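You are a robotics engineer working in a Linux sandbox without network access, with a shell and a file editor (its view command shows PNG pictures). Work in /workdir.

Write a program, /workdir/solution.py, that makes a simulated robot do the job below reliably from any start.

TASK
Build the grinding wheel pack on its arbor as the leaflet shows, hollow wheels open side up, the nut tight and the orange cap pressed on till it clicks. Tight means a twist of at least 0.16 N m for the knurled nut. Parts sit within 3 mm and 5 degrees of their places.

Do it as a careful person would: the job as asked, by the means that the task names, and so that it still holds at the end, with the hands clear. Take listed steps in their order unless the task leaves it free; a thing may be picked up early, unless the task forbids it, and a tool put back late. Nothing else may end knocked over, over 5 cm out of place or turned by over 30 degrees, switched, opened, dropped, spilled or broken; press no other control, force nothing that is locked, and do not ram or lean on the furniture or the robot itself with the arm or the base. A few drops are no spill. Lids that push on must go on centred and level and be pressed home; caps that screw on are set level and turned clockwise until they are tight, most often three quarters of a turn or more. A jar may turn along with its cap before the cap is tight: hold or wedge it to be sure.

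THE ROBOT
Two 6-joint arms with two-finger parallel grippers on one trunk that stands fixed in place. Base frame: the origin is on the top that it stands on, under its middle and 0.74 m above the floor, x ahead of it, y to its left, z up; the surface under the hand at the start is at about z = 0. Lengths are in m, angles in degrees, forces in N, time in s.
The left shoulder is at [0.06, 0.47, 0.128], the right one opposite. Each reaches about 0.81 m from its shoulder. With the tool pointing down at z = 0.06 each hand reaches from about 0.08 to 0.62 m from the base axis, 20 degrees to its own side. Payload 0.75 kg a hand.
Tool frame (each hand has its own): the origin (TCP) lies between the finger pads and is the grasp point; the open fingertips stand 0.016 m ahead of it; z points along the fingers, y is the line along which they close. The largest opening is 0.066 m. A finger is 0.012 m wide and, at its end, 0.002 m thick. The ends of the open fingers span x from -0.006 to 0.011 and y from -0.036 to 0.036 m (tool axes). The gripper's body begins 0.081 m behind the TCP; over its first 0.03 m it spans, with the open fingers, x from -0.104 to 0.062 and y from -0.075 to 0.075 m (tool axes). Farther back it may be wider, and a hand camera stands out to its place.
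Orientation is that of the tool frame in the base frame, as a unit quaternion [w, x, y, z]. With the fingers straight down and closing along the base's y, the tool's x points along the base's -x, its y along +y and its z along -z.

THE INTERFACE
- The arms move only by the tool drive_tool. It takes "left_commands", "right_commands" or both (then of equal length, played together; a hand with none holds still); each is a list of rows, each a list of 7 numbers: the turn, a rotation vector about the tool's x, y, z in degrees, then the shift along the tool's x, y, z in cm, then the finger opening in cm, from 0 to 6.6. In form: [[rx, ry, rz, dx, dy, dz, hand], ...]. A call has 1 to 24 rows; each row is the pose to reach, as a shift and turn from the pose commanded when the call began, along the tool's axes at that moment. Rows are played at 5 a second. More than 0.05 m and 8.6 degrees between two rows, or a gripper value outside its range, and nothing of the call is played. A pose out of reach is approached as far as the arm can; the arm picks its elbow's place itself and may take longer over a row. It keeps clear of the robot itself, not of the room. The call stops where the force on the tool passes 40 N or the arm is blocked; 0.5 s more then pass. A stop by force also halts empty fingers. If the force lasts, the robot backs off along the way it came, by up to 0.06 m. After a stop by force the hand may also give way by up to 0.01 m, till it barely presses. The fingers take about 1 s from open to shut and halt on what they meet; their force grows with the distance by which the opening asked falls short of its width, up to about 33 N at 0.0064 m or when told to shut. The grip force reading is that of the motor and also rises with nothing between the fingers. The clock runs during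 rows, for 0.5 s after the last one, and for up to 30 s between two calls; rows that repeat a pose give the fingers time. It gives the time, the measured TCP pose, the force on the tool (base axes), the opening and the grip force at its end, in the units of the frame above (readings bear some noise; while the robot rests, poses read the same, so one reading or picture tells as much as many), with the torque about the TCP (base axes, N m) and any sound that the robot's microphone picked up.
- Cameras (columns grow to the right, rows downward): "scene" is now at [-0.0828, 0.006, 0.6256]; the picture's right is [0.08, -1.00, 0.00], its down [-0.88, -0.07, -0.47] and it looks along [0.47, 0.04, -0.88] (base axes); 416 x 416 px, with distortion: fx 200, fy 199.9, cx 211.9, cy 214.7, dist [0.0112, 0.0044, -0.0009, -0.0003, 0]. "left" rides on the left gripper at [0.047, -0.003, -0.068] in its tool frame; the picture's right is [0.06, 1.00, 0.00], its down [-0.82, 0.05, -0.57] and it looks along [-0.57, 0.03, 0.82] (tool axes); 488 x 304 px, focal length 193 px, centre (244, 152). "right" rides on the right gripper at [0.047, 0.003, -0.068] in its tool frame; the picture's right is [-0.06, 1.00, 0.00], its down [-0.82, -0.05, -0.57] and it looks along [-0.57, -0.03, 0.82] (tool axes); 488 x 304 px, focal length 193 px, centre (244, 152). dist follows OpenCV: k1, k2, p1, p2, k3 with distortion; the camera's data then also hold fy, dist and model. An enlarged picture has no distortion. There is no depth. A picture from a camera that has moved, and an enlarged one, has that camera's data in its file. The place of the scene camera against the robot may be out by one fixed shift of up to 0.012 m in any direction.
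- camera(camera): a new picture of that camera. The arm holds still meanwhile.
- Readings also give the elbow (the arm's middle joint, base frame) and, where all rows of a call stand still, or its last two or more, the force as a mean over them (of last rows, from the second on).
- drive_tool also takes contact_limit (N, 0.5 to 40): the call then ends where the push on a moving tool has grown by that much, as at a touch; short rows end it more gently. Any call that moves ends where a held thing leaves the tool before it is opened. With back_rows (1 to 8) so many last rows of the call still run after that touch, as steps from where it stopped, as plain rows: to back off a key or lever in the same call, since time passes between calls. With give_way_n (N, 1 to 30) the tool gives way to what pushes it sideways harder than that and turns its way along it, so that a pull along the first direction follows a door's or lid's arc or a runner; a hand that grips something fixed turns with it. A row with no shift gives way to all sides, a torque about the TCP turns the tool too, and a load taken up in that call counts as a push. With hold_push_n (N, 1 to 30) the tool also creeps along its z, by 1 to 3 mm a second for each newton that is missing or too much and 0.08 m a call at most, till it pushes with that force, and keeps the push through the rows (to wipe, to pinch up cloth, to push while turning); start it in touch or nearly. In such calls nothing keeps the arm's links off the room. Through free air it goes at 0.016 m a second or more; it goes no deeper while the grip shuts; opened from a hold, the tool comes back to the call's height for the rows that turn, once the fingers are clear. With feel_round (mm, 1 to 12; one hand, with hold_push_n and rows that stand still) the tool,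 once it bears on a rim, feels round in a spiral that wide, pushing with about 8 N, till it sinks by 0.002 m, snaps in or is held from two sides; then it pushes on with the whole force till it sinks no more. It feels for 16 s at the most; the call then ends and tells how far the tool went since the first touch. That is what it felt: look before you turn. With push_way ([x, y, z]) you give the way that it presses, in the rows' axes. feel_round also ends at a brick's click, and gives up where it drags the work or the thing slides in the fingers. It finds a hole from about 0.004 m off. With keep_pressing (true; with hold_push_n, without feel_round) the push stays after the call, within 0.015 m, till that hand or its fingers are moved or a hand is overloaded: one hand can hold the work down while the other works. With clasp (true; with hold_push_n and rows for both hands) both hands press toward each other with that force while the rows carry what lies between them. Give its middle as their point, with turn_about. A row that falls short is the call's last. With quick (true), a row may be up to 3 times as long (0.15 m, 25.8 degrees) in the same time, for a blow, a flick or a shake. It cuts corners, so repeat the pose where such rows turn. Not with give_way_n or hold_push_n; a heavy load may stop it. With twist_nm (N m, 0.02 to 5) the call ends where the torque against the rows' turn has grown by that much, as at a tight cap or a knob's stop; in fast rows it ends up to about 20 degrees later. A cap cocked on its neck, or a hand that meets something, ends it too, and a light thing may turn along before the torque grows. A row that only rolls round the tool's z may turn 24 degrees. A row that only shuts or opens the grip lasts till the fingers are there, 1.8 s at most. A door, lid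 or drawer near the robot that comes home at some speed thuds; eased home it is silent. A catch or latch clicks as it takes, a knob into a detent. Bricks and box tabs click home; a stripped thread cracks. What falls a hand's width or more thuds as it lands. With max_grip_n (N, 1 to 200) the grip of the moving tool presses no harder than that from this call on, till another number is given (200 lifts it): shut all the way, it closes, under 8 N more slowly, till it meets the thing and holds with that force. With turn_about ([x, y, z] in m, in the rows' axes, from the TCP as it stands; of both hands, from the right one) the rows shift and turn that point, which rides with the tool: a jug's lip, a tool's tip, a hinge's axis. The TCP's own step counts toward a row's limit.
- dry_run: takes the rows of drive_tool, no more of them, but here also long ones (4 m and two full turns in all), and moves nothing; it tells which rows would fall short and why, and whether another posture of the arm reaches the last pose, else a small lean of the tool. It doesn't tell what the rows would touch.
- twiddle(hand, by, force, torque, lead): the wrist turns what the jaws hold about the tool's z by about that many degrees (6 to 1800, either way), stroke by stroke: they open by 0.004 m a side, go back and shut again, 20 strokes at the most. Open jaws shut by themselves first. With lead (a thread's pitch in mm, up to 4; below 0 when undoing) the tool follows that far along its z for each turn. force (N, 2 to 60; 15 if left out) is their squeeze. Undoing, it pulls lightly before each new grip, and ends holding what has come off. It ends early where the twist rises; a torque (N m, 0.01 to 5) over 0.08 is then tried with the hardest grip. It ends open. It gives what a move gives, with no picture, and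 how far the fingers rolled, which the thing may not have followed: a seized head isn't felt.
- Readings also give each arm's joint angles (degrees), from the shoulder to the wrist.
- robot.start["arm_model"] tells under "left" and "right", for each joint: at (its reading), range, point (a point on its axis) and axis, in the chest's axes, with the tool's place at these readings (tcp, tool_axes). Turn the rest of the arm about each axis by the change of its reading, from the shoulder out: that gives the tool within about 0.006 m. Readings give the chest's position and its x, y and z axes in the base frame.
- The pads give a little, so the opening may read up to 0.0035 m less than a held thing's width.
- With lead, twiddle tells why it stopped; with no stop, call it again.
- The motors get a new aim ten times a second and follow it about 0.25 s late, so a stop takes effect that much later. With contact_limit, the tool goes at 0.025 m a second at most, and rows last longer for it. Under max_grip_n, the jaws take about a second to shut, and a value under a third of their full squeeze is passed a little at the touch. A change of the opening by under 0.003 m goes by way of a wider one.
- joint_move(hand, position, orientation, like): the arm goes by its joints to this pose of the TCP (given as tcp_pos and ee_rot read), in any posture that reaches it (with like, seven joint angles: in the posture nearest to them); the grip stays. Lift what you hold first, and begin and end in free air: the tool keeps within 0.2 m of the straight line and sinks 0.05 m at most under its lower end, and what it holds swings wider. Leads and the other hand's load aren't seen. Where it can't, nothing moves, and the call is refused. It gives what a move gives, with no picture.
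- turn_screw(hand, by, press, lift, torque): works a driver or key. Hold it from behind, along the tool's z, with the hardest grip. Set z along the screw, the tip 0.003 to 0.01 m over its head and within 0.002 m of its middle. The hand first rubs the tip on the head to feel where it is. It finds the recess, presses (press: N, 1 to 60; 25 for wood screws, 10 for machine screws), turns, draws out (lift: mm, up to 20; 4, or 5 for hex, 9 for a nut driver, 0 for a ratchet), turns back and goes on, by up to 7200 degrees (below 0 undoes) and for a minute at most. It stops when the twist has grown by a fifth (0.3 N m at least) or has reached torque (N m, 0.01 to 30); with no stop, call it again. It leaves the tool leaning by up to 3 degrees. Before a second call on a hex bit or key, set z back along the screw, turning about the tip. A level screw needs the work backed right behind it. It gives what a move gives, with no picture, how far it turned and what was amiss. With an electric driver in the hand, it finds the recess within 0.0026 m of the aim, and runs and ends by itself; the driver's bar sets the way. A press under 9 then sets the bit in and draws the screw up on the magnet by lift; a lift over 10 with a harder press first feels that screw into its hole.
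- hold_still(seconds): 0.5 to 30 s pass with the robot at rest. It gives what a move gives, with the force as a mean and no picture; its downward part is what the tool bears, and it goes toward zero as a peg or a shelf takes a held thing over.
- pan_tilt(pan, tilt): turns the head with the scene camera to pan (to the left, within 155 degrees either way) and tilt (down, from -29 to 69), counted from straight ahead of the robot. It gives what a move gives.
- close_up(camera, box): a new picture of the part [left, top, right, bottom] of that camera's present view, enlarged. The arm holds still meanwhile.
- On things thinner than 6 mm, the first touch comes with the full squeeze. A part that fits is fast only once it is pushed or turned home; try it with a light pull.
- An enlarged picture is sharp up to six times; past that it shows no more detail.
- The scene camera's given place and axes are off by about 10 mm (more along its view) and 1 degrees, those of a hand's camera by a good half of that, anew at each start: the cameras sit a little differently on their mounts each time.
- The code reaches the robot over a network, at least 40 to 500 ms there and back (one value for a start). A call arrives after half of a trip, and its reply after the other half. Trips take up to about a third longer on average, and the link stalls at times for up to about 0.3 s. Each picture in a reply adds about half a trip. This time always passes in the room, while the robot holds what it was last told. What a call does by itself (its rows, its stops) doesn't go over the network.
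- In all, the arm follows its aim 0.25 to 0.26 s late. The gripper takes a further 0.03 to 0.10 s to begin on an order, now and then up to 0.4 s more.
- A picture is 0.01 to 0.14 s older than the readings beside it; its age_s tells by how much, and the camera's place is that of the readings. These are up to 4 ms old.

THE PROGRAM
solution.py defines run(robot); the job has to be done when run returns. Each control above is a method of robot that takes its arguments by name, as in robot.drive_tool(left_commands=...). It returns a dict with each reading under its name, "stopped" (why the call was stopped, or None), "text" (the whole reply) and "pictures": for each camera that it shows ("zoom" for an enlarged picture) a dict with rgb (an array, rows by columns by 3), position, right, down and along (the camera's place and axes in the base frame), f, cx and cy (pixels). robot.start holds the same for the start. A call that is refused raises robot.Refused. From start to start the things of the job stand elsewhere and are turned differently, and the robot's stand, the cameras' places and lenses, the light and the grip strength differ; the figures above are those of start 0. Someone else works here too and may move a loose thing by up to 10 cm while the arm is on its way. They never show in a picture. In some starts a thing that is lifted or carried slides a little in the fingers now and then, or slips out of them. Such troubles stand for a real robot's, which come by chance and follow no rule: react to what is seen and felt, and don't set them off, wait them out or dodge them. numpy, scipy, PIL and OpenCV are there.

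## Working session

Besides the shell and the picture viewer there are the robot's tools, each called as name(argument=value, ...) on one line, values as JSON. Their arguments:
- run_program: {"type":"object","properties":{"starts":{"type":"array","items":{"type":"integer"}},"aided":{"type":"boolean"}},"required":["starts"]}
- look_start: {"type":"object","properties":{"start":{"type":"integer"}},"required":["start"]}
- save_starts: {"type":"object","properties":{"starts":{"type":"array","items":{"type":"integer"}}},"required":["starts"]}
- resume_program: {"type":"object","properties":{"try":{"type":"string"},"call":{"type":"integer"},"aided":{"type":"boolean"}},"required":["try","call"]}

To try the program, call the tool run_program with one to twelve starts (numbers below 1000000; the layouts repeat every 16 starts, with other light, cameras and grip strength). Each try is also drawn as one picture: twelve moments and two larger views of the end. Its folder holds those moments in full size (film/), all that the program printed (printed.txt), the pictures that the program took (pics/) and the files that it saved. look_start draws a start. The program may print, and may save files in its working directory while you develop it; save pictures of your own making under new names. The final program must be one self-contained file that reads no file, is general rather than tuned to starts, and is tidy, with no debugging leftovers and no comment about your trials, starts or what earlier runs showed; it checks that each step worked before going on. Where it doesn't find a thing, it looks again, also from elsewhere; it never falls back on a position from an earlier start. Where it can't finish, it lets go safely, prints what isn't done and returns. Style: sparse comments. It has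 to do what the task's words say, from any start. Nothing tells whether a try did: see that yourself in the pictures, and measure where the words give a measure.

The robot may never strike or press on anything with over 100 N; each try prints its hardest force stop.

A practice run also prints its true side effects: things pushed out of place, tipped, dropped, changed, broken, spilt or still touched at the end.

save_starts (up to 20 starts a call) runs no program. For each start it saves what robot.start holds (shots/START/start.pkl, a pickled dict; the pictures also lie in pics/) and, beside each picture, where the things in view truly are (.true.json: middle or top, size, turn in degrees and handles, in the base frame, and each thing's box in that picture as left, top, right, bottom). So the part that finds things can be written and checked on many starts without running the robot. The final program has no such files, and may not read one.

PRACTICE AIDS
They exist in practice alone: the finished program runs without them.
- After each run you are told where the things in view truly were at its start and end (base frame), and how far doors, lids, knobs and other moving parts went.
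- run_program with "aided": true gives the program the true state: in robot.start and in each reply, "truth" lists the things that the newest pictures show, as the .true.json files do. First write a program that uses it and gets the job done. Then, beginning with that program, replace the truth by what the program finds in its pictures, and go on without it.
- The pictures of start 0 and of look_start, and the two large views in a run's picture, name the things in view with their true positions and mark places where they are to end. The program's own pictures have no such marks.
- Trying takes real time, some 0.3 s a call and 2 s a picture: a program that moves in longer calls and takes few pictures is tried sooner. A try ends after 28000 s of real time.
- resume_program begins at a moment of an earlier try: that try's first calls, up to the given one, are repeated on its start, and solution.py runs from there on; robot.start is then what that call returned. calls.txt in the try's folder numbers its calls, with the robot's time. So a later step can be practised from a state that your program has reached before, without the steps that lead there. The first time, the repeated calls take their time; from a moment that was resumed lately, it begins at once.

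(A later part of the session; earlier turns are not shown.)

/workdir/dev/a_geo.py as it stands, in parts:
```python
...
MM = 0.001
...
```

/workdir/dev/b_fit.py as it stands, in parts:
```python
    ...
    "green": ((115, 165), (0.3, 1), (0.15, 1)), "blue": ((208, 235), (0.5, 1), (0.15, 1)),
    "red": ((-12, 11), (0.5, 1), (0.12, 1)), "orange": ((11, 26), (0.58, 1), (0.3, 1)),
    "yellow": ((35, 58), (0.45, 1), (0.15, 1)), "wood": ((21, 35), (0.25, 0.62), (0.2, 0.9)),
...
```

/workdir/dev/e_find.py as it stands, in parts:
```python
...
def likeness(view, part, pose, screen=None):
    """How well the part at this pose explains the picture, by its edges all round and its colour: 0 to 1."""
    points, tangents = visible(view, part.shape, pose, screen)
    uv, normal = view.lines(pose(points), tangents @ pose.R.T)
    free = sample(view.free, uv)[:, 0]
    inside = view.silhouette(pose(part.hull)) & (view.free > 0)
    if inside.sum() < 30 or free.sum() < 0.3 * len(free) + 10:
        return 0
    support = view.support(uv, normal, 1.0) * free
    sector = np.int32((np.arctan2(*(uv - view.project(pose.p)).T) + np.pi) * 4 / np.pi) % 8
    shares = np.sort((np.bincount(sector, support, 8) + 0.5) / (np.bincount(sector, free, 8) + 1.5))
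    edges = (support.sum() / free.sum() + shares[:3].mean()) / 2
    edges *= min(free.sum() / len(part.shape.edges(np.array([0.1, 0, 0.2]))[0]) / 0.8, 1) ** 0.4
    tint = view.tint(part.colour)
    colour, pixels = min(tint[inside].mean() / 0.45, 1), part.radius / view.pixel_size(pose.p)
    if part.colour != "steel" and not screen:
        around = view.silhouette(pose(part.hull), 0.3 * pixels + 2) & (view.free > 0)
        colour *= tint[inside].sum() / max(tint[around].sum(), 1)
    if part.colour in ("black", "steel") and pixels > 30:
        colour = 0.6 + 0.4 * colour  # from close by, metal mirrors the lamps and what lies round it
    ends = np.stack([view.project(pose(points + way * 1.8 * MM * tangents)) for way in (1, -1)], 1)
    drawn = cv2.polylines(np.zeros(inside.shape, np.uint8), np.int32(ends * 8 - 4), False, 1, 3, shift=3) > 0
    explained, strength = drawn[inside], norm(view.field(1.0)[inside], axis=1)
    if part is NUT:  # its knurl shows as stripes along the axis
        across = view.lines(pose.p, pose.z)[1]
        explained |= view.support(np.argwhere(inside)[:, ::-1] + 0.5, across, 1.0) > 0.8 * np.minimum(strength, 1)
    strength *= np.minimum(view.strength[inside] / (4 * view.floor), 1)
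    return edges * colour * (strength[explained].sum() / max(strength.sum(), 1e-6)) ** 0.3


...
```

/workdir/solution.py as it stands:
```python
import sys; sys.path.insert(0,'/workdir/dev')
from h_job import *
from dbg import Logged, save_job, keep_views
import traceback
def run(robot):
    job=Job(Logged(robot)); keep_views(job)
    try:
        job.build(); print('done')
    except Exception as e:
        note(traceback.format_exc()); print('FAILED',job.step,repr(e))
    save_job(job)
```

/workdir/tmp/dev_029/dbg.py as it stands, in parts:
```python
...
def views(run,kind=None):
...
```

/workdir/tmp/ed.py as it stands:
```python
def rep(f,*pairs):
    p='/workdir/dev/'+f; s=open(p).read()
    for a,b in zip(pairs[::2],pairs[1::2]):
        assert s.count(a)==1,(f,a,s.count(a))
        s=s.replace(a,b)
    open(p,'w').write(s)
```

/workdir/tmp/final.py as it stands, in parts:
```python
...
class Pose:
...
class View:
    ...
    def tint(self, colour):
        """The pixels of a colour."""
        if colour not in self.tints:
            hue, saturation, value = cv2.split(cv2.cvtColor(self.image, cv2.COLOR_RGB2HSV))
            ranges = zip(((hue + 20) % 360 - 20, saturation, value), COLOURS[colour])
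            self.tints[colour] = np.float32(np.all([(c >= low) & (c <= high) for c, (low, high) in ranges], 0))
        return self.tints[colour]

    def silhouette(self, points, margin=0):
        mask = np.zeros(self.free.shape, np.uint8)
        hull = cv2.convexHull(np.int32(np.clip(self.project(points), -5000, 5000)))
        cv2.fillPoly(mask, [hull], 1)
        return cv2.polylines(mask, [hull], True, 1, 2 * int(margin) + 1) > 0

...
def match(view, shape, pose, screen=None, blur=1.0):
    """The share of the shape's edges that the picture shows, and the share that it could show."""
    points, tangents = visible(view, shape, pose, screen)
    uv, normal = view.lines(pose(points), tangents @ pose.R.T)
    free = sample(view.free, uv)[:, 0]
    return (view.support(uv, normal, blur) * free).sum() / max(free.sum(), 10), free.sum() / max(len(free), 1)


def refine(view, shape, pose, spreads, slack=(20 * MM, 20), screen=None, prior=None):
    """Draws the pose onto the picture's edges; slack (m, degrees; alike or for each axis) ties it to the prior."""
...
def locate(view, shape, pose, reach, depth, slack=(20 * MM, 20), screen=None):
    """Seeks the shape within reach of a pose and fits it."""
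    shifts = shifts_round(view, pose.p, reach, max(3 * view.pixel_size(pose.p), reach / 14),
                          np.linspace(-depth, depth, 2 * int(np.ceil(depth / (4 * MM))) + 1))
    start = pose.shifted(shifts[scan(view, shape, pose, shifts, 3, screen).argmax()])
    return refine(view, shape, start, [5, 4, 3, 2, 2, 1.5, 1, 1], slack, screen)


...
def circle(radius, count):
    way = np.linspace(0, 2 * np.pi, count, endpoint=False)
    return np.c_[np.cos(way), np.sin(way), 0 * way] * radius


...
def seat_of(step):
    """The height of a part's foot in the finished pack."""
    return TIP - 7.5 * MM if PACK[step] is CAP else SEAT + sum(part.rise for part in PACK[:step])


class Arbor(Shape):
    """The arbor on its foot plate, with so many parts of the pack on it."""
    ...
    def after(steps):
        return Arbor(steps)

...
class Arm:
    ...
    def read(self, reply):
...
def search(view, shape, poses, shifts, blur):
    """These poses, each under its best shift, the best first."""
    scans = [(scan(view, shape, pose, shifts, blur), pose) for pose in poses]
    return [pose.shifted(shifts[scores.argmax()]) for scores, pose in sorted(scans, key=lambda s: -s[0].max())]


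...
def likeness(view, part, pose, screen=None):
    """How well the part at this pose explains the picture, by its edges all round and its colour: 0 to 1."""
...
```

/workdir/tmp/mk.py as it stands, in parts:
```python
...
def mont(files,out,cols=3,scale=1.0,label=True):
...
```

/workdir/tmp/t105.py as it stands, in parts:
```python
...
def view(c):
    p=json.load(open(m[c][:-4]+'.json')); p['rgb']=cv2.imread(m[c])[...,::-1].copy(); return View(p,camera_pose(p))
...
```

```bash
cd /workdir; cp tmp/final_v2.py solution.py; awk '/STEP 10/{p=1} p' runs/038_start207/out.txt | grep -v -e settle -e rested | cut -c1-150 | head -90; cat dev/g_plan.py
```

```text
[371 625s] STEP 10 orange cap
[371 625s]   grasp right lean 37.46 142.5 [ 46.3  28.1 100.3  50.9  35.9  93.1]
[375 638s]   inspect orange cap 0.6 179.06 alike 0.6 179.14
[375 638s]     rival 0 [ 5.6 -1.2 -6.2]
[375 638s]   grasp right lean 37.5 142.5 [ 46.4  28.  101.3  51.7  33.   95.3]
[377 640s]   track 0.53 0.69 [-0.  -0.1  0.3] 0.15
[381 644s]   track 0.5 0.69 [ 0.2 -0.2  0.1] 0.05
[384 646s]   at grip [1.3 0.3 0.8] [ 5.   4.5 -3.2]
[385 648s]   shut 21.2 [ 0.  -1.  12.3]
[388 650s]   in hand 0.44 [-0.9  0.5 11.9] 0.01 free 0.53 [-0.7  0.7 13. ] 6.5 was [ 0.  -0.  12.3] 21.2
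[392 662s]   set down [ 363.5 -269.8   12.8] 103.29 [-0.4  1.2  2.7]
[395 664s]   inspect orange cap 0.17 132.81 alike 0 102.48
[395 664s]     rival 0 [-1.4 -0.8 -2.9]
[395 664s] TROUBLE it isn't where it was seen
[399 672s] leaflet [420.3 114.1  -1. ] 0.83 boards [array([ 190. , -197.2,    0. ]), array([188.6, 214.1,   0. ])] 11
[411 672s]   found orange cap 0.31 [ 357.1 -267.4   16. ] 89.71
[413 681s]   found orange cap 0.41 [ 360.1 -271.7   14.1] 89.61
[413 681s]   grasp right lean 44.61 45.0 [ 46.2  36.1  88.5 -22.7  94.5 153.1]
[416 689s]   inspect orange cap 0.62 89.7 alike 0.62 89.75
[416 689s]     rival 0 [-0.3  0.3 -4.8]
[416 689s]   grasp right lean 44.75 45.0 [ 46.3  36.9  87.7 -22.4  94.8 153.4]
[418 691s]   track 0.55 0.66 [-0.6 -2.  -1.5] 0.25
[420 693s]   track 0.14 0.65 [0.1 0.1 0.2] 0.03
[420 693s] TROUBLE it has gone from its place
[425 702s] leaflet [420.2 114.1  -1. ] 0.83 boards [array([ 189.9, -197.2,    0. ]), array([188.5, 214.1,   0. ])] 11
[437 702s]   found orange cap 0.31 [ 357.8 -267.6   16.3] 90.8
[439 711s]   found orange cap 0.39 [ 360.  -271.7   14. ] 89.61
[510 858s]   found orange cap 0.48 [ 359.  -271.9   14.1] 85.9
[510 858s]   grasp right lean 40.9 45.0 [ 46.4  34.3  90.9 -22.1  90.3 -28. ]
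[512 862s]   inspect orange cap 0.56 89.75 alike 0.56 89.49
[512 862s]     rival 0 [ 1.7 -0.2 -4.5]
[512 862s]   grasp right lean 44.49 45.0 [ 46.1  36.4  88.5 -22.6  94.1 153.2]
[515 871s]   inspect orange cap 0.61 89.53 alike 0.61 89.58
[515 871s]     rival 0 [-0.8  0.5 -1.8]
[515 871s]   grasp right lean 44.58 45.0 [ 46.4  36.9  87.6 -22.4  94.7 153.4]
[517 873s]   track 0.57 0.69 [-0.8 -2.8 -1.3] 0.44
[521 877s]   track 0.12 0.66 [-0.1  0.  -0.1] 0.06
[521 877s] TROUBLE it has gone from its place
[526 886s] leaflet [420.2 114.1  -1. ] 0.83 boards [array([ 189.9, -197.2,    0. ]), array([188.5, 214.1,   0. ])] 11
[538 886s]   found orange cap 0.32 [ 365.3 -272.     6.8] 90.28
[540 895s]   found orange cap 0.41 [ 360.2 -272.2   13.7] 90.08
[540 895s]   grasp right lean 45.08 45.0 [ 46.1  36.5  88.2 -22.7  95.  153.3]
[543 903s]   inspect orange cap 0.61 89.63 alike 0.61 89.75
[543 903s]     rival 0 [-0.3  0.9 -4.4]
[543 903s]   grasp right lean 44.75 45.0 [ 46.3  36.9  87.7 -22.5  94.8 153.4]
[545 904s]   track 0.31 0.49 [-0.2 -0.3 -1. ] 0.42
[547 906s]   track 0.13 0.65 [-0.5 -1.7 -0.3] 0.68
[547 906s] TROUBLE it has gone from its place
[552 917s] leaflet [420.3 114.1  -1. ] 0.84 boards [array([ 190. , -197.3,    0. ]), array([188.6, 214.2,   0. ])] 11
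[564 917s]   found orange cap 0.31 [ 357.1 -267.4   16. ] 89.69
[566 925s]   found orange cap 0.38 [ 360.1 -271.5   14. ] 89.17
[637 1072s]   found orange cap 0.47 [ 358.7 -272.2   14.9] 86.1
[637 1072s]   grasp right lean 41.1 45.0 [ 46.7  34.   91.3 -22.6  90.  -28.6]
[639 1076s]   inspect orange cap 0.58 89.83 alike 0.58 89.54
[639 1076s]     rival 0 [ 2.  -0.2 -5.4]
[639 1076s]   grasp right lean 29.54 60.0 [ 43.4  28.4  96.7 -17.1  80.1 -29.2]
[641 1078s]   inspect orange cap 0.47 89.83 alike 0.47 89.81
[641 1078s]     rival 0 [-0.1 -0.3 -1.3]
[641 1078s]   grasp right lean 29.81 60.0 [ 43.4  28.6  96.5 -17.2  80.3 -29.1]
[643 1079s]   track 0.5 0.68 [ 0.2 -0.4 -0.2] 0.23
[645 1081s]   track 0.41 0.64 [-0.3 -0.2 -0. ] 0.22
[647 1083s]   at grip [ 0.5  0.  -0.1] [-0.7 -0.8 -2.7]
[648 1085s]   shut 20.6 [3.1 0.8 9.5]
[651 1087s]   in hand 0.3 [ 3.   1.3 10.1] 0.13 free 0.38 [ 3.   0.5 10.2] 0.62 was [3.1 0.  9.5] 20.6
[654 1094s]   set down [ 365.7 -271.    11. ] 15.18 [ 1.6 -0.8  2.6]
[657 1096s]   inspect orange cap 0.13 84.59 alike 0 15.38
[657 1096s]     rival 0 [4.6 4.3 0.3]
[657 1096s] TROUBLE it isn't where it was seen
[661 1104s] leaflet [420.3 114.1  -1. ] 0.84 boards [array([ 190. , -197.2,    0. ]), array([188.6, 214.1,   0. ])] 11
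[673 1104s]   found orange cap 0.38 [ 367.9 -270.5    6.7] 1.36
[723 1206s]   found orange cap 0.39 [ 363.9 -270.3   10.5] 1.21
[748 1261s]   found orange cap 0.43 [ 365.1 -272.5   10.2] 1.21
[748 1261s]   grasp right lean 8.57 7.5 [ 32.3   9.6 121.3   1.9  40.7  -5.9]
[750 1264s]   inspect orange cap 0.6 0.63 alike 0.6 0.67
[750 1264s]     rival 0 [ 0.6  0.9 -2.5]
[750 1264s]   grasp right lean 7.5 7.5 [ 33.3  10.3 120.2  -0.9  42.1   5.5]
[752 1266s]   track 0.5 0.59 [-0.3 -0.1  0.1] 0.15
[754 1268s]   track 0.55 0.65 [-0.3 -0.2  0.1] 0.15
[756 1270s]   at grip [-0.4 -0.4  0.1] [ 3.3  3.5 -2.1]
[757 1272s]   shut 20.8 [ 2.9  0.4 11.7]
[760 1274s]   in hand 0.42 [ 2.8  0.5 11.8] 0.25 free 0.43 [ 2.8  0.5 11.8] 0.65 was [ 2.9  0.  11.7] 21.0
[762 1278s]   in hand 0.4 [ 3.2  0.8 11.3] 0.19 free 0.44 [ 3.1  0.5 11.6] 0.36 was [ 2.8  0.5 11.8] 21.0
[762 1278s]   arbor offset [-0.2 -0.8 -0.7] 0.59
[763 1280s]   over tip [-0.9  0.3  4.5] [4.9 9.9 2.2]
[764 1282s]   lowered True 160.54 167.66 [-2.   0.7] [0.3 2.  1.9] 21.0
[765 1284s]    heard snap
[765 1284s]   lowered True 160.54 161.05 [-0.7  0.7] [-0.9 -4.6  8.9] 20.6
[769 1287s]   on arbor 0.48 [-0.3 -0.7 -0.7] 0.04 at seat 0.48
[770 1292s] saved
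from f_room import *  # DEV

PAD = np.array([3, 0, 9]) * MM  # the middle of the finger pads, in the tool frame
FINGERTIPS = np.array([3.5, 0, 16]) * MM
STANDOFF = 0.07
HOVER = 12 * MM


def spread_for(part):
    return min(2 * part.radius + 14 * MM, OPEN)


def release_for(step):
    """How wide the fingers open on the arbor: there is little room inside a hollow wheel."""
    return 2 * PACK[step].radius + 6 * MM if step and PACK[step - 1].hollow else spread_for(PACK[step])


def tilt_of(part, axis):
    tilt = angle(axis, Z)
    return tilt if part.sided else min(tilt, 180 - tilt)


def backed(pose, distance):
    return pose.shifted(-distance * pose.z)


class Planner:
    """Chooses grasps, ways onto the arbor, resting places and routes."""

    def __init__(self, room, arms):
        self.room, self.arms, self.known, self.failed = room, arms, {}, []

    def free(self, arm, pose, opening, margin, load=None, skip=None):
        """The joint angles for a pose that is in reach and clear of everything, else None."""
        joints = arm.reach(pose)
        if joints is not None and min(self.room.gaps(arm, joints, opening, load, skip)) > margin:
            return joints

    def route(self, arm, goal):
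        """Postures that lead to the goal, with the arm raised on the way as far as need be."""
        def gap(joints):
            return min(self.room.gaps(arm, joints, max(arm.opening, 0.02), arm.load))

        @lru_cache(None)
        def leg(first, last, berth):
            first, last = np.array(first), np.array(last)
            postures = arm.arc(first, last) if abs(first - last).max() > 0.01 else []
            for joints in postures:
                at = arm.chain(joints)[0].p
                needed = min([berth] + [own - 1.5 * MM + 0.12 * norm(at - end) for end, own in ends])
                if joints[1] < min(arm.limits[1, 0] + 5, start[1]) or gap(joints) < needed:
                    return None
            return postures

        start, up = arm.posture, -np.eye(6)[1]
        ends = [(arm.chain(joints)[0].p, gap(joints)) for joints in (start, goal)]
        lifts = sorted(grid([0, 6, 12, 20, 30, 45], [0, 6, 12, 20, 30, 45]).tolist(), key=sum)
        for berth, fold in ((0.02, 0), (0.02, 25), (0.02, -25), (0.008, 0)):
            tuck = fold * np.eye(6)[2] + max(fold, 0) * up
            for first, last in lifts:
                stops = [tuple(joints) for joints in (start, start + first * up + tuck, goal + last * up + tuck, goal)]
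                if all(leg(*stops[i:i + 2], berth) is not None for i in (0, 2, 1)):
                    return [joints for i in range(3) for joints in leg(*stops[i:i + 2], berth)]
        raise Trouble("there is no free way")

    def mounting(self, arm, step, load):
        """The best way to bring a held part onto the arbor: its cost, the tool's pose over the tip and its lowest."""
        part, room = load.part, self.room
        axis = load.pose.z if part.sided or load.pose.z[2] < 0 else -load.pose.z
        if angle(axis, -Z) > 48:
            return None
        level = swing(DOWN @ axis, Z) @ DOWN
        stack, opening = Arbor.after(step), release_for(step)
        fingers = np.vstack([finger_points(opening, 1), finger_points(opening, -1)])
        fingers, hand = ((points - load.pose.p) @ level.T for points in (fingers, HAND))
        low = top = TIP + part.height / 2 + HOVER
        while low > seat_of(step) + part.height / 2 and stack.distance(fingers + Z * (low - MM)).min() > 2.5 * MM \
                and (stack.distance(hand + Z * (low - MM)).min() > 7 * MM and hand[:, 2].min() + low > 0.04):
            low -= MM
        if low + part.height / 2 > TIP and part is not CAP:
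            return None
        options = []
        for yaw in arm.heading(room.arbor.p) + np.arange(-180, 180, 20):
            R = turn(Z * yaw) @ level
            poses = [Pose(R, room.arbor(Z * height) - R @ load.pose.p) for height in (top, low)]
            joints = [arm.reach(poses[0])]
            joints += [None if joints[0] is None else arm.reach(poses[1])]
            if joints[1] is not None and abs(joints[0] - joints[1]).max() < 40:
                options.append((max(map(arm.strain, joints)), poses, joints))
        for cost, poses, joints in sorted(options, key=lambda option: option[0]):
            if min(room.gaps(arm, joints[0], opening)) > 0 and room.gaps(arm, joints[1], opening)[1] > 0:
                return (cost + 0.03 * (low - seat_of(step) - part.height / 2) / MM, *poses)

    def sequel(self, arm, step, lean):
        """What it will cost to go on with a part that is gripped at this lean to its axis."""
        part = PACK[step]
        if not part.sided and abs(lean) > 90:
            lean = (lean + 360) % 360 - 180
        if (arm, step, lean) not in self.known:
            way = self.mounting(arm, step, Thing(part, Pose(facing_down(0, lean).T, PAD)))
            regrip = 20 if abs(lean) < 62 else 35 if abs(lean) < 145 else np.inf
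            self.known[arm, step, lean] = way[0] if way else regrip
        return self.known[arm, step, lean]

    def grasp(self, thing, step, near=None, margin=2.5 * MM):
        """The best grasp of a thing: the arm and the tool's pose. An arm that is near keeps its posture if it can."""
        part, axis = thing.part, thing.pose.z
        axis = axis if part.sided or axis[2] > 0 else -axis
        frame = turn(Z * np.degrees(np.arctan2(axis[1], axis[0]))) @ turn(Y * angle(axis, Z))
        wide = part.outline[part.outline[:, 0] == part.shape.radius, 1] * MM
        waist = thing.pose.p + axis * (wide.min() if part.hollow and part is not CAP else 0)
        options = []
        for arm in self.arms:
            for spin, lean in grid(np.arange(0, 360, 15 if margin else 7.5), np.arange(-180, 180, 7.5)):
                R = frame @ facing_down(spin, lean)
                if R[2, 2] < -0.62 and abs(R[2, 1]) < 0.42:
                    cost = self.sequel(arm, step, lean) + 0.03 * angle(R[:, 2], -Z) + 12 * abs(R[2, 1])
                    cost += 5 * norm(waist - arm.shoulder) + (lean < 0)
                    cost += sum(8 * max(np.trace(R @ failed.T) - 2.3, 0) for failed in self.failed)
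                    if near:
                        cost += 0.04 * norm(turn_of(R @ arm.pose.R.T)) if arm is near else 6
                    options.append((cost, arm, Pose(R, waist - R @ PAD)))
        best = np.inf, None, None
        for cost, arm, tool in sorted(options, key=lambda option: option[0]):
            if cost >= best[0]:
                break
            joints = arm.reach(tool)
            if joints is not None and cost + arm.strain(joints) < best[0]:
                extra, tool = self.fitted(arm, thing, tool, waist, margin)
                if cost + arm.strain(joints) + extra < best[0]:
                    best = cost + arm.strain(joints) + extra, arm, tool
        return best[1:] if best[1] else None

    def fitted(self, arm, thing, tool, waist, margin):
        """Raises a grasp till the fingers clear the floor; with what that and the things around it cost."""
        part, room = thing.part, self.room
        fingers = np.vstack([finger_points(opening, side) for side in (1, -1)
                             for opening in np.linspace(2 * part.radius, spread_for(part), 3)])
        most = (3 * MM if part.hollow and part is not CAP else part.height / 2 + 1 * MM) + 5 * MM * (not margin)
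        lifts = [lift for lift in np.arange(0, most, 0.5 * MM)
                 if room.floor_gaps(tool(fingers) + Z * lift).min() > margin]
        if not lifts:
            return np.inf, None
        tool, gaps = tool.shifted(Z * lifts[0]), []
        for distance in (0, 0.025, STANDOFF):
            joints = arm.reach(backed(tool, distance))
            floor, side = (0, 0) if joints is None else room.gaps(arm, joints, spread_for(part), skip=thing)
            if floor <= 0.8 * margin or side <= margin:
                return np.inf, None
            gaps.append(side)
        hidden = not room.in_sight((backed(tool, STANDOFF) @ arm.mount).p, waist, part.radius)
        cramped = max(margin + 4 * MM - room.floor_gaps(tool(fingers) + 4 * MM * Z, False).min(), 0)
        return (0.6 * lifts[0] + cramped) / MM + 0.4 * max(18 - min(gaps) / MM, 0) + 15 * hidden, tool

    def resting(self, arm, step):
        """The tool's pose for setting the held part down on free table, as near upright as it can be put."""
        part, room, load = arm.load.part, self.room, arm.load
        tilts = {lean: tilt_of(part, facing_down(0, lean) @ load.pose.z) for lean in np.arange(-40, 46, 2.5)}
        rest = next((rest for rest in (0, 88) if any(abs(tilt - rest) < 22 for tilt in tilts.values())), 180)
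        leans = sorted(tilts, key=lambda lean: abs(tilts[lean] - rest) + 0.2 * abs(lean))[:4:3]
        spots = grid(np.arange(-0.01, 0.5, 0.025), np.arange(-0.42, 0.43, 0.025), [5 * MM])
        room_at = room.side_gaps(spots)
        for board in room.boards:
            room_at = np.minimum(room_at, box_gap(board.inv(spots), (-75, -115, 0), (75, 115, 10)))
        room_at = np.minimum(room_at, norm((spots - room.arbor.p)[:, :2], axis=1) - 0.09)
        cost = norm(spots - arm.pose.p, axis=1) * 0.3 + abs(norm(spots - arm.shoulder, axis=1) - 0.38)
        cost -= 3 * np.minimum(room_at, 0.09)
        for spot in spots[[i for i in np.argsort(cost) if room_at[i] > part.radius + 20 * MM][:25]]:
            for lean, yaw in grid(leans, arm.heading(spot) + np.array([0, 45, -45, 90, -90, 135, -135])):
                R = facing_down(yaw, lean)
                lowest = (load.pose(part.hull) @ R.T)[:, 2].min()
                tool = Pose(R, [*(spot - R @ load.pose.p)[:2], 1.5 * MM - lowest])
                if self.free(arm, tool, spread_for(part), 1 * MM) is None \
                        or self.free(arm, tool.shifted(0.04 * Z), spread_for(part), 10 * MM, load) is None:
                    continue
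                axis = (tool @ load.pose).z
                lying = upright([*spot[:2], part.radius], axis * [1, 1, 0])
                if rest != 88 or self.grasp(Thing(part, lying), step):
                    return tool
        raise Trouble("there is no place to set it down")

    def vantage(self, point, radius):
        """An arm and its posture for a look at a point."""
        for height, lean in ((0.12, 0), (0.12, 20), (0.16, 20), (0.2, 20), (0.14, 35), (0.2, 35)):
            for arm in sorted(self.arms, key=lambda arm: norm(point - arm.shoulder)):
                for yaw in arm.heading(point) + np.array([0, 40, -40, 80, -80, 120, -120]):
                    tool = backed(Pose(facing_down(yaw, lean), point), height)
                    joints = self.free(arm, tool, OPEN, 15 * MM)
                    if joints is not None and self.room.in_sight((tool @ arm.mount).p, point, radius):
                        return arm, joints
```

```bash
cd /workdir; cat > tmp/st1.py <<'EOF'
import glob,re,collections,numpy as np
D=collections.defaultdict(list)
for r in sorted(glob.glob('runs/0[23]*')):
    if int(r[5:8])<28: continue
    try: L=open(r+'/out.txt').read().split('\n')
    except: continue
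    part=None
    for l in L:
        m=re.search(r'STEP \d+ (.*)',l)
        if m: part=m.group(1)
        m=re.search(r'track ([\d.-]+) ([\d.-]+)',l)
        if m: D['track',part].append((float(m.group(1)),r[5:]))
        m=re.search(r'inspect (\D+) ([\d.-]+) [\d.]+ alike ([\d.-]+)',l)
        if m: D['inspect',part].append((max(float(m.group(2)),float(m.group(3))),r[5:]))
        m=re.search(r'on arbor ([\d.-]+)',l)
        if m: D['arbor',part].append((float(m.group(1)),r[5:]))
        m=re.search(r'found (\D+) ([\d.-]+)',l)
        if m: D['found',m.group(1)].append((float(m.group(2)),r[5:]))
for k in sorted(D,key=str):
    v=sorted(D[k]); a=np.array([x[0] for x in v])
    print(k,len(v),np.percentile(a,[0,3,10,50]).round(2),[f'{x[0]}:{x[1][1:3]}s{x[1][9:]}' for x in v[:3]])
EOF
python3 tmp/st1.py; grep -h TROUBLE runs/02[89]*/out.txt runs/03*/out.txt | sed 's/.*TROUBLE//' | sort | uniq -c | sort -rn
```

```text
('arbor', 'back flange') 33 [0.31 0.33 0.4  0.44] ['0.31:28s37', '0.33:29s42', '0.37:31s65']
('arbor', 'clamp collar') 30 [0.15 0.22 0.27 0.32] ['0.15:28s40', '0.23:29s56', '0.27:29s63']
('arbor', 'cup wheel') 31 [0.   0.   0.49 0.64] ['0.0:28s33', '0.0:31s51', '0.45:38s207']
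('arbor', 'dish wheel') 30 [0.   0.28 0.51 0.57] ['0.0:28s32', '0.32:29s48', '0.4:28s33']
('arbor', 'flat wheel') 29 [0.4  0.41 0.42 0.46] ['0.4:30s44', '0.41:29s56', '0.42:29s48']
('arbor', 'knurled nut') 366 [0.25 0.35 0.39 0.47] ['0.25:28s35', '0.27:30s44', '0.31:29s42']
('arbor', 'long spacer') 32 [0.1  0.24 0.3  0.39] ['0.1:28s32', '0.25:30s46', '0.25:31s62']
('arbor', 'orange cap') 31 [0.42 0.43 0.46 0.51] ['0.42:29s42', '0.43:29s48', '0.44:29s48']
('arbor', 'pointed wheel') 31 [0.   0.21 0.4  0.44] ['0.0:28s35', '0.23:28s35', '0.39:29s56']
('arbor', 'short spacer') 58 [0.32 0.36 0.39 0.46] ['0.32:29s42', '0.36:28s33', '0.36:29s48']
('found', 'back flange') 30 [0.43 0.48 0.52 0.59] ['0.43:28s34', '0.49:31s50', '0.51:29s56']
('found', 'clamp collar') 39 [0.48 0.48 0.53 0.6 ] ['0.48:28s34', '0.48:31s51', '0.51:31s51']
('found', 'cup wheel') 37 [0.59 0.63 0.67 0.71] ['0.59:31s50', '0.63:29s42', '0.65:29s38']
('found', 'dish wheel') 33 [0.55 0.56 0.58 0.69] ['0.55:31s65', '0.56:30s49', '0.57:30s49']
('found', 'flat wheel') 29 [0.53 0.56 0.58 0.63] ['0.53:28s34', '0.57:30s43', '0.58:28s37']
('found', 'knurled nut') 45 [0.39 0.39 0.41 0.52] ['0.39:29s63', '0.39:31s79', '0.4:29s42']
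('found', 'long spacer') 33 [0.47 0.49 0.51 0.61] ['0.47:30s45', '0.49:29s42', '0.49:31s50']
('found', 'orange cap') 62 [0.31 0.31 0.38 0.58] ['0.31:38s207', '0.31:38s207', '0.31:38s207']
('found', 'pointed wheel') 31 [0.5  0.53 0.54 0.57] ['0.5:28s34', '0.53:31s50', '0.54:28s32']
('found', 'short spacer') 64 [0.48 0.52 0.54 0.59] ['0.48:35s117', '0.52:28s34', '0.52:30s47']
('inspect', 'back flange') 29 [0.4  0.4  0.45 0.53] ['0.4:29s38', '0.4:33s105', '0.43:29s48']
('inspect', 'clamp collar') 62 [0.43 0.46 0.47 0.55] ['0.43:29s38', '0.44:28s36', '0.46:28s37']
('inspect', 'cup wheel') 32 [0.63 0.65 0.67 0.72] ['0.63:38s207', '0.65:29s42', '0.66:28s37']
('inspect', 'dish wheel') 29 [0.49 0.5  0.56 0.68] ['0.49:31s65', '0.5:30s49', '0.54:38s207']
('inspect', 'flat wheel') 29 [0.46 0.47 0.55 0.61] ['0.46:30s44', '0.47:28s37', '0.55:28s34']
('inspect', 'knurled nut') 36 [0.37 0.38 0.42 0.54] ['0.37:30s47', '0.38:29s42', '0.4:29s48']
('inspect', 'long spacer') 37 [0.43 0.46 0.58 0.65] ['0.43:28s32', '0.45:29s48', '0.57:28s41']
('inspect', 'orange cap') 67 [0.13 0.21 0.47 0.61] ['0.13:38s207', '0.17:38s207', '0.21:28s40']
('inspect', 'pointed wheel') 30 [0.46 0.48 0.51 0.6 ] ['0.46:30s44', '0.48:28s37', '0.51:28s34']
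('inspect', 'short spacer') 62 [0.48 0.5  0.52 0.57] ['0.48:28s36', '0.48:30s49', '0.5:31s65']
('track', 'back flange') 58 [0.37 0.41 0.44 0.52] ['0.37:29s42', '0.4:29s38', '0.42:29s38']
('track', 'clamp collar') 60 [0.38 0.41 0.45 0.51] ['0.38:30s44', '0.41:29s48', '0.41:30s44']
('track', 'cup wheel') 62 [0.49 0.55 0.59 0.71] ['0.49:29s42', '0.54:38s207', '0.55:28s37']
('track', 'dish wheel') 58 [0.33 0.42 0.49 0.63] ['0.33:31s65', '0.36:31s65', '0.44:30s49']
('track', 'flat wheel') 58 [0.41 0.46 0.51 0.6 ] ['0.41:30s44', '0.44:30s44', '0.47:29s48']
('track', 'knurled nut') 65 [0.01 0.02 0.37 0.48] ['0.01:28s32', '0.02:29s42', '0.02:30s44']
('track', 'long spacer') 61 [0.   0.46 0.48 0.57] ['0.0:30s49', '0.42:30s44', '0.47:28s34']
('track', 'orange cap') 94 [0.12 0.27 0.45 0.6 ] ['0.12:38s207', '0.13:38s207', '0.14:38s207']
('track', 'pointed wheel') 60 [0.47 0.51 0.54 0.61] ['0.47:28s34', '0.49:29s48', '0.51:29s63']
('track', 'short spacer') 116 [0.48 0.51 0.54 0.6 ] ['0.48:28s41', '0.49:30s43', '0.51:28s41']
      7  it has gone from its place
      5  it isn't where it was seen
      3  the arm was stopped on its way
      3  a hand camera doesn't show the arbor
      1  the hand doesn't stay over it
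      1  the fingers don't get round it
      1  it slipped out of the fingers
      1  it is tight but stands too high
      1  it gives no steady picture
```

```bash
cd /workdir; cat > tmp/st2.py <<'EOF'
import sys,glob; sys.path.insert(0,'dev')
from h_job import *
import dbg
for r in sorted(glob.glob('runs/0[23]*')):
    if int(r[5:8])<28: continue
    rows={'orange cap':[], 'cup wheel':[]}
    try:
        for d in dbg.views(r,('track','check_load')):
            if d.get('part') not in rows: continue
            part=next(p for p in PACK if p.name==d['part']); v=d['view']
            pose=locate(v,part.shape,d['pose'],6*MM,0,(3*MM,3))
            if match(v,part.shape,pose)[0]<0.45: continue
            ins=v.silhouette(pose(part.hull))&(v.free>0)
            h,s,val=cv2.split(cv2.cvtColor(v.image,cv2.COLOR_RGB2HSV)); h=(h+20)%360-20
            m=ins&(s>0.45)
            rows[d['part']].append([*np.percentile(h[m],[10,50,90]),*np.percentile(s[m],[10,50])*100,*np.percentile(val[m],[10,50])*100,100*v.tint(part.colour)[ins].mean()])
    except FileNotFoundError: continue
    for k,a in rows.items():
        if a: a=np.array(a); print(r[5:],k[:3],'min',a.min(0).round(0),'max',a.max(0).round(0)[:3])
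EOF
python3 tmp/st2.py 2>&1 | sort -k2,2 -s | cut -c1-120
```

```text
028_start32 cup min [ 4.  5.  6. 62. 73. 28. 36. 66.] max [5. 5. 6.]
028_start33 cup min [ 4.  4.  5. 56. 69. 29. 34. 65.] max [4. 5. 5.]
028_start34 cup min [ 5.  5.  6. 60. 72. 24. 31. 67.] max [5. 5. 6.]
028_start35 cup min [ 3.  4.  5. 60. 73. 21. 29. 67.] max [4. 5. 5.]
028_start36 cup min [-3.  0.  2. 54. 65. 22. 26. 65.] max [-2.  1.  2.]
028_start37 cup min [ 3.  4.  6. 52. 69. 28. 36. 54.] max [4. 5. 8.]
028_start40 cup min [ 3.  4.  4. 62. 75. 24. 29. 68.] max [3. 4. 4.]
028_start41 cup min [ 2.  3.  4. 62. 70. 26. 31. 67.] max [3. 3. 4.]
029_start38 cup min [ 2.  3.  4. 61. 67. 29. 33. 66.] max [2. 3. 4.]
029_start39 cup min [ 1.  2.  3. 60. 67. 29. 35. 66.] max [2. 3. 3.]
029_start42 cup min [ 1.  3.  4. 51. 63. 22. 31. 56.] max [2. 4. 9.]
029_start48 cup min [ 2.  3.  5. 60. 70. 26. 34. 67.] max [3. 4. 5.]
029_start56 cup min [ 3.  4.  5. 60. 73. 26. 31. 68.] max [4. 5. 5.]
029_start63 cup min [ 3.  4.  5. 51. 66. 24. 40. 52.] max [3. 4. 6.]
030_start43 cup min [ 2.  3.  4. 58. 69. 26. 32. 67.] max [2. 3. 4.]
030_start44 cup min [ 3.  4.  5. 59. 66. 30. 38. 65.] max [3. 4. 5.]
030_start45 cup min [ 4.  4.  5. 50. 66. 33. 44. 57.] max [4. 4. 5.]
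030_start46 cup min [ 3.  4.  5. 60. 74. 25. 33. 68.] max [4. 4. 5.]
030_start47 cup min [ 4.  5.  7. 51. 66. 24. 41. 51.] max [ 5.  5. 10.]
030_start49 cup min [ 2.  3.  4. 63. 69. 34. 44. 68.] max [3. 3. 4.]
031_start50 cup min [ 2.  3.  4. 58. 69. 28. 35. 67.] max [3. 3. 4.]
031_start51 cup min [ 3.  4.  5. 61. 73. 21. 28. 67.] max [4. 5. 6.]
031_start62 cup min [ 4.  5.  6. 62. 73. 28. 35. 68.] max [4. 5. 6.]
031_start65 cup min [ 4.  5.  6. 65. 73. 28. 35. 68.] max [4. 5. 6.]
031_start79 cup min [ 2.  3.  4. 52. 65. 33. 43. 50.] max [3. 3. 5.]
033_start105 cup min [ 4.  5.  6. 64. 72. 27. 32. 67.] max [4. 5. 6.]
035_start101 cup min [-3.  1.  2. 50. 63. 28. 35. 49.] max [0. 1. 2.]
035_start117 cup min [ 3.  4.  5. 49. 67. 30. 39. 51.] max [4. 5. 6.]
038_start207 cup min [ 2.  4.  5. 52. 68. 25. 32. 50.] max [3. 4. 6.]
028_start32 ora min [15. 17. 19. 59. 68. 31. 43. 78.] max [19. 20. 21.]
028_start33 ora min [17. 18. 19. 62. 69. 41. 49. 95.] max [19. 20. 20.]
028_start34 ora min [17. 18. 20. 59. 66. 32. 42. 92.] max [18. 19. 21.]
028_start35 ora min [14. 15. 17. 61. 66. 38. 51. 96.] max [16. 16. 18.]
028_start36 ora min [14. 16. 18. 59. 67. 29. 39. 80.] max [18. 19. 20.]
028_start37 ora min [16. 17. 18. 66. 74. 34. 45. 93.] max [17. 18. 19.]
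028_start40 ora min [10. 12. 17. 47. 58. 29. 35. 45.] max [16. 18. 19.]
028_start41 ora min [15. 16. 19. 61. 65. 30. 35. 86.] max [18. 19. 20.]
029_start38 ora min [16. 17. 19. 63. 68. 41. 55. 94.] max [17. 18. 19.]
029_start39 ora min [13. 14. 18. 53. 59. 36. 47. 52.] max [16. 17. 19.]
029_start42 ora min [14. 16. 19. 53. 58. 33. 48. 46.] max [17. 19. 20.]
029_start48 ora min [16. 17. 18. 60. 63. 28. 32. 76.] max [16. 18. 20.]
029_start56 ora min [12. 14. 18. 47. 59. 28. 33. 48.] max [18. 19. 19.]
029_start63 ora min [12. 17. 18. 61. 71. 26. 33. 70.] max [17. 19. 20.]
030_start43 ora min [16. 17. 19. 55. 68. 36. 47. 87.] max [17. 20. 21.]
030_start44 ora min [15. 17. 18. 59. 64. 42. 58. 93.] max [17. 18. 19.]
030_start45 ora min [15. 16. 19. 55. 59. 41. 58. 53.] max [17. 18. 20.]
030_start46 ora min [13. 14. 18. 56. 60. 34. 53. 63.] max [15. 16. 18.]
030_start47 ora min [16. 19. 20. 62. 72. 29. 36. 80.] max [19. 21. 21.]
030_start49 ora min [15. 16. 18. 64. 71. 52. 66. 96.] max [18. 20. 20.]
031_start50 ora min [14. 16. 18. 56. 65. 40. 48. 82.] max [16. 17. 19.]
031_start51 ora min [17. 18. 19. 71. 79. 31. 49. 90.] max [17. 19. 19.]
031_start62 ora min [16. 17. 19. 62. 66. 34. 45. 91.] max [17. 18. 20.]
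031_start65 ora min [18. 19. 19. 72. 79. 32. 49. 92.] max [19. 20. 21.]
031_start79 ora min [14. 18. 19. 61. 73. 28. 36. 81.] max [18. 20. 22.]
033_start105 ora min [16. 16. 19. 65. 68. 58. 68. 96.] max [17. 18. 22.]
035_start101 ora min [15. 16. 18. 63. 70. 36. 45. 89.] max [16. 18. 19.]
035_start117 ora min [18. 19. 20. 66. 76. 36. 51. 95.] max [18. 20. 21.]
036_start105 ora min [16. 16. 18. 65. 68. 41. 60. 94.] max [18. 19. 20.]
038_start207 ora min [12. 14. 18. 55. 64. 17. 23. 10.] max [17. 18. 20.]
```

```bash
cd /workdir; cat > tmp/st3.py <<'EOF'
import sys,glob; sys.path.insert(0,'dev'); sys.path.insert(0,'tmp')
from h_job import *
import dbg
from mk import mont
ims=[]; 
def score(view,step,arbor):
    part=PACK[step]; stack=Arbor.after(step); seat=seat_of(step)+part.height/2; screen=(stack,arbor)
    heights = np.arange(max(seat - 3 * MM, SHOULDER - 8 * MM), TIP + part.height / 2 + 2 * MM, 1.5 * MM)
    poses = sorted((Pose(p=arbor(Z * height)) for height in heights), key=lambda pose: -match(view, part.shape, pose, screen, 3)[0])
    fits = [refine(view, part.shape, pose, [3, 2, 1.5, 1, 1], (np.array([1, 1, 5]) * MM, 1), screen) for pose in poses[:4] + [Pose(p=arbor(Z * seat))]]
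    fits += [locate(view, part.shape, pose, 3 * MM, 0, (3 * MM, 10), screen) for pose in poses[:2]]
    s,p=max(((likeness(view, part, pose, screen), pose) for pose in fits), key=lambda fit: fit[0])
    return s,(p.p-arbor(Z*seat))[2]/MM,match(view,part.shape,p,screen)[0]
for r in sorted(glob.glob('runs/0[23]*')):
    if int(r[5:8])<28: continue
    try: V=[d for d in dbg.views(r,('on_arbor',)) if d['step'] in (7,8)]
    except FileNotFoundError: continue
    neg=[d for d in V if d['step']==7][-1:]; pos=[d for d in V if d['step']==8]
    if not pos: continue
    n=score(neg[0]['view'],8,neg[0]['arbor']); p=[score(d['view'],8,d['arbor']) for d in pos]
    print(r[5:],'neg',np.round(np.array(n)*[100,1,100]),'pos',np.round(np.array(p)*[100,1,100]).tolist())
    if min(p)[0]<0.29: ims+=[np.ascontiguousarray(d['view'].rgb[...,::-1]) for d in neg+pos[:1]]
mont(ims[:12],'tmp/m.png',4,0.66)
EOF
python3 tmp/st3.py
```

```text
028_start32 neg [12. -2. 36.] pos [[35.0, -1.0, 57.0]]
028_start33 neg [13. -2. 39.] pos [[31.0, 0.0, 54.0]]
028_start34 neg [15. -1. 42.] pos [[28.0, -0.0, 49.0]]
028_start35 neg [14. -1. 40.] pos [[35.0, 1.0, 56.0]]
028_start36 neg [12. -1. 40.] pos [[33.0, -1.0, 59.0]]
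028_start37 neg [11. -4. 34.] pos [[29.0, -0.0, 51.0]]
028_start40 neg [15.  1. 38.] pos [[15.0, 0.0, 38.0], [34.0, -1.0, 64.0]]
028_start41 neg [12. -1. 35.] pos [[32.0, -0.0, 59.0]]
029_start38 neg [13. -1. 38.] pos [[34.0, -0.0, 58.0]]
029_start39 neg [13. -1. 39.] pos [[38.0, 1.0, 60.0]]
029_start42 neg [ 8. -4. 32.] pos [[31.0, -2.0, 56.0]]
029_start48 neg [12. -2. 34.] pos [[30.0, -0.0, 49.0]]
029_start56 neg [14. -2. 39.] pos [[23.0, -2.0, 48.0]]
029_start63 neg [10. -5. 40.] pos [[27.0, -0.0, 51.0]]
030_start43 neg [16.  1. 45.] pos [[27.0, -1.0, 54.0]]
030_start44 neg [13. -2. 39.] pos [[29.0, -1.0, 44.0]]
030_start45 neg [14. -2. 40.] pos [[35.0, 0.0, 57.0]]
030_start46 neg [12. -0. 36.] pos [[32.0, -2.0, 57.0]]
030_start47 neg [13. -5. 41.] pos [[30.0, -0.0, 56.0]]
030_start49 neg [15.  1. 40.] pos [[32.0, 0.0, 55.0]]
031_start50 neg [13. -2. 39.] pos [[38.0, -1.0, 59.0]]
031_start51 neg [13. -2. 38.] pos [[35.0, 0.0, 60.0]]
031_start62 neg [16.  0. 41.] pos [[33.0, -0.0, 55.0]]
031_start65 neg [14. -1. 39.] pos [[29.0, 0.0, 52.0]]
031_start79 neg [11. -4. 44.] pos [[30.0, -1.0, 57.0]]
033_start105 neg [12. -2. 37.] pos [[36.0, -0.0, 57.0]]
035_start101 neg [12. -3. 38.] pos [[36.0, 0.0, 56.0]]
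035_start117 neg [15. -3. 46.] pos [[37.0, -1.0, 58.0]]
038_start207 neg [13. -5. 35.] pos [[30.0, -0.0, 54.0]]
```

View /workdir/tmp/m.png

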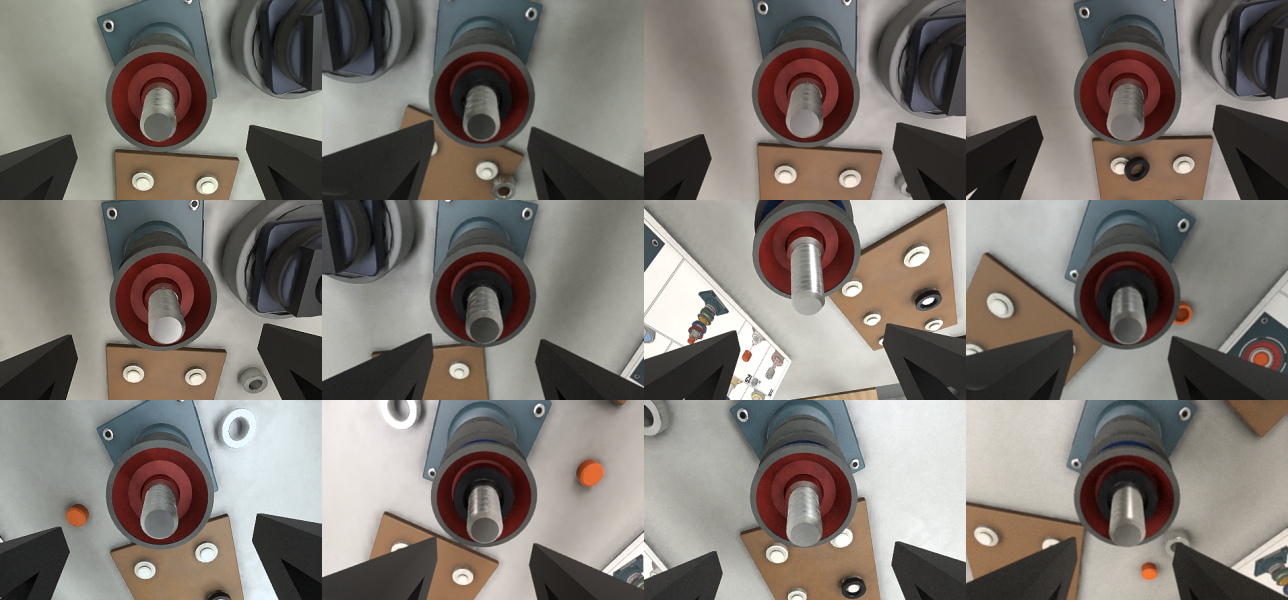

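```bash
cd /workdir; rm -rf tmp/dev_037; cp -r dev tmp/dev_037; cat > tmp/e5.py <<'EOF'
import sys; sys.path.insert(0,'tmp')
from ed import rep
rep('dev/b_fit.py','''"orange": ((11, 26), (0.58, 1), (0.3, 1)),''','''"orange": ((10, 24), (0.52, 1), (0.13, 1)),''')
rep('dev/e_find.py','''    inside = view.silhouette(pose(part.hull)) & (view.free > 0)
    if inside''','''    inside = view.silhouette(pose(part.hull)) & (view.free > 0)
    if screen and part is not CAP:  # the arbor's shaft stands before it
        inside &= ~view.silhouette(np.vstack([point + circle(9 * MM, 16) for point in (pose.p, screen[1](Z * TIP))]))
    if inside''')
EOF
cat tmp/ed.py; python3 tmp/e5.py
cat > tmp/st4.py <<'EOF'
import sys,glob,pickle; sys.path.insert(0,sys.argv[1]); sys.path.insert(0,'tmp')
from h_job import *
import dbg
from multiprocessing import Pool
def score(view,step,arbor):
    part=PACK[step]; stack=Arbor.after(step); seat=seat_of(step)+part.height/2; screen=(stack,arbor)
    heights = np.arange(max(seat - 3 * MM, SHOULDER - 8 * MM), TIP + part.height / 2 + 2 * MM, 1.5 * MM)
    poses = sorted((Pose(p=arbor(Z * height)) for height in heights), key=lambda pose: -match(view, part.shape, pose, screen, 3)[0])
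    fits = [refine(view, part.shape, pose, [3, 2, 1.5, 1, 1], (np.array([1, 1, 5]) * MM, 1), screen) for pose in poses[:4] + [Pose(p=arbor(Z * seat))]]
    fits += [locate(view, part.shape, pose, 3 * MM, 0, (3 * MM, 10), screen) for pose in poses[:2]]
    s,p=max(((likeness(view, part, pose, screen), pose) for pose in fits), key=lambda fit: fit[0])
    return s,(p.p-arbor(Z*seat))[2]/MM
def one(r):
    cv2.setNumThreads(1)
    try: V=list(dbg.views(r,('on_arbor',)))
    except FileNotFoundError: return []
    out=[]
    for k in range(11):
        mine=[d for d in V if d['step']==k]
        if not mine: continue
        for d in (mine if k==9 else mine[-1:]): out.append(('pos',k,r,d['call'],*score(d['view'],k,d['arbor'])))
        d=mine[-1]
        if k<10: out.append(('neg',k+1,r,d['call'],*score(d['view'],k+1,d['arbor'])))
    return out
if __name__=='__main__':
    R=[r for r in sorted(glob.glob('runs/0[23]*')) if int(r[5:8])>=28]
    with Pool(8) as p: O=sum(p.map(one,R),[])
    pickle.dump(O,open(sys.argv[2],'wb'))
    for k in range(11):
        P=np.array([o[4:] for o in O if o[:2]==('pos',k)]); N=np.array([o[4:] for o in O if o[:2]==('neg',k)] or [[0,0]])
        print(f'{PACK[k].name:14}','pos',np.percentile(P[:,0]*100,[0,10,50]).round(),'dz',np.percentile(P[:,1],[0,50,100]).round(1),'neg',np.percentile(N[:,0]*100,[50,90,100]).round())
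EOF
nproc; time python3 tmp/st4.py tmp/dev_037 tmp/oa_old.pk;  python3 tmp/st4.py dev tmp/oa_new.pk
```

```text
def rep(f,*pairs):
    p='/workdir/dev/'+f; s=open(p).read()
    for a,b in zip(pairs[::2],pairs[1::2]):
        assert s.count(a)==1,(f,a,s.count(a))
        s=s.replace(a,b)
    open(p,'w').write(s)
2
back flange    pos [33. 40. 45.] dz [-1.1  0.   1.5] neg [0. 0. 0.]
flat wheel     pos [40. 42. 46.] dz [-1.  -0.3  1.3] neg [0. 0. 0.]
short spacer   pos [38. 43. 47.] dz [-1.5  0.4  2.3] neg [15. 19. 21.]
pointed wheel  pos [39. 41. 46.] dz [-1.  -0.3  1. ] neg [0. 0. 0.]
long spacer    pos [25. 32. 38.] dz [-2.5 -0.9  1.1] neg [12. 13. 15.]
dish wheel     pos [32. 52. 57.] dz [-1.2 -0.8  0.8] neg [0. 0. 2.]
short spacer   pos [32. 36. 41.] dz [-2.1  0.1  1.6] neg [19. 23. 37.]
cup wheel      pos [45. 54. 65.] dz [-1.4 -0.9  0.4] neg [0. 0. 0.]
clamp collar   pos [23. 28. 32.] dz [-1.8 -0.3  1. ] neg [13. 15. 16.]
knurled nut    pos [29. 42. 50.] dz [-0.5  4.7 11. ] neg [15. 20. 26.]
orange cap     pos [42. 46. 51.] dz [-1.  -0.3  1.9] neg [0. 0. 0.]
back flange    pos [33. 40. 45.] dz [-1.1  0.   1.5] neg [0. 0. 0.]
flat wheel     pos [40. 42. 46.] dz [-1.  -0.3  1.3] neg [0. 0. 0.]
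short spacer   pos [38. 43. 47.] dz [-1.5  0.4  2.3] neg [15. 19. 21.]
pointed wheel  pos [39. 41. 46.] dz [-1.  -0.3  1. ] neg [0. 0. 0.]
long spacer    pos [25. 32. 38.] dz [-2.5 -0.9  1.1] neg [12. 13. 15.]
dish wheel     pos [32. 52. 57.] dz [-1.2 -0.8  0.8] neg [0. 0. 2.]
short spacer   pos [32. 36. 41.] dz [-2.1  0.1  1.6] neg [19. 23. 37.]
cup wheel      pos [45. 54. 65.] dz [-1.4 -0.9  0.4] neg [0. 0. 0.]
clamp collar   pos [23. 28. 32.] dz [-1.8 -0.3  1. ] neg [13. 15. 16.]
knurled nut    pos [29. 42. 50.] dz [-0.5  4.7 11. ] neg [15. 20. 26.]
orange cap     pos [42. 46. 51.] dz [-1.  -0.3  1.9] neg [0. 0. 0.]Traceback (most recent call last):
  File "/workdir/tmp/e5.py", line 3, in <module>
    rep('dev/b_fit.py','''"orange": ((11, 26), (0.58, 1), (0.3, 1)),''','''"orange": ((10, 24), (0.52, 1), (0.13, 1)),''')
    ~~~^^^^^^^^^^^^^^^^^^^^^^^^^^^^^^^^^^^^^^^^^^^^^^^^^^^^^^^^^^^^^^^^^^^^^^^^^^^^^^^^^^^^^^^^^^^^^^^^^^^^^^^^^^^^^^^^^^^
  File "/workdir/tmp/ed.py", line 2, in rep
    p='/workdir/dev/'+f; s=open(p).read()
                           ~~~~^^^
FileNotFoundError: [Errno 2] No such file or directory: '/workdir/dev/dev/b_fit.py'

real	0m56.286s
user	1m47.961s
sys	0m3.118s
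```

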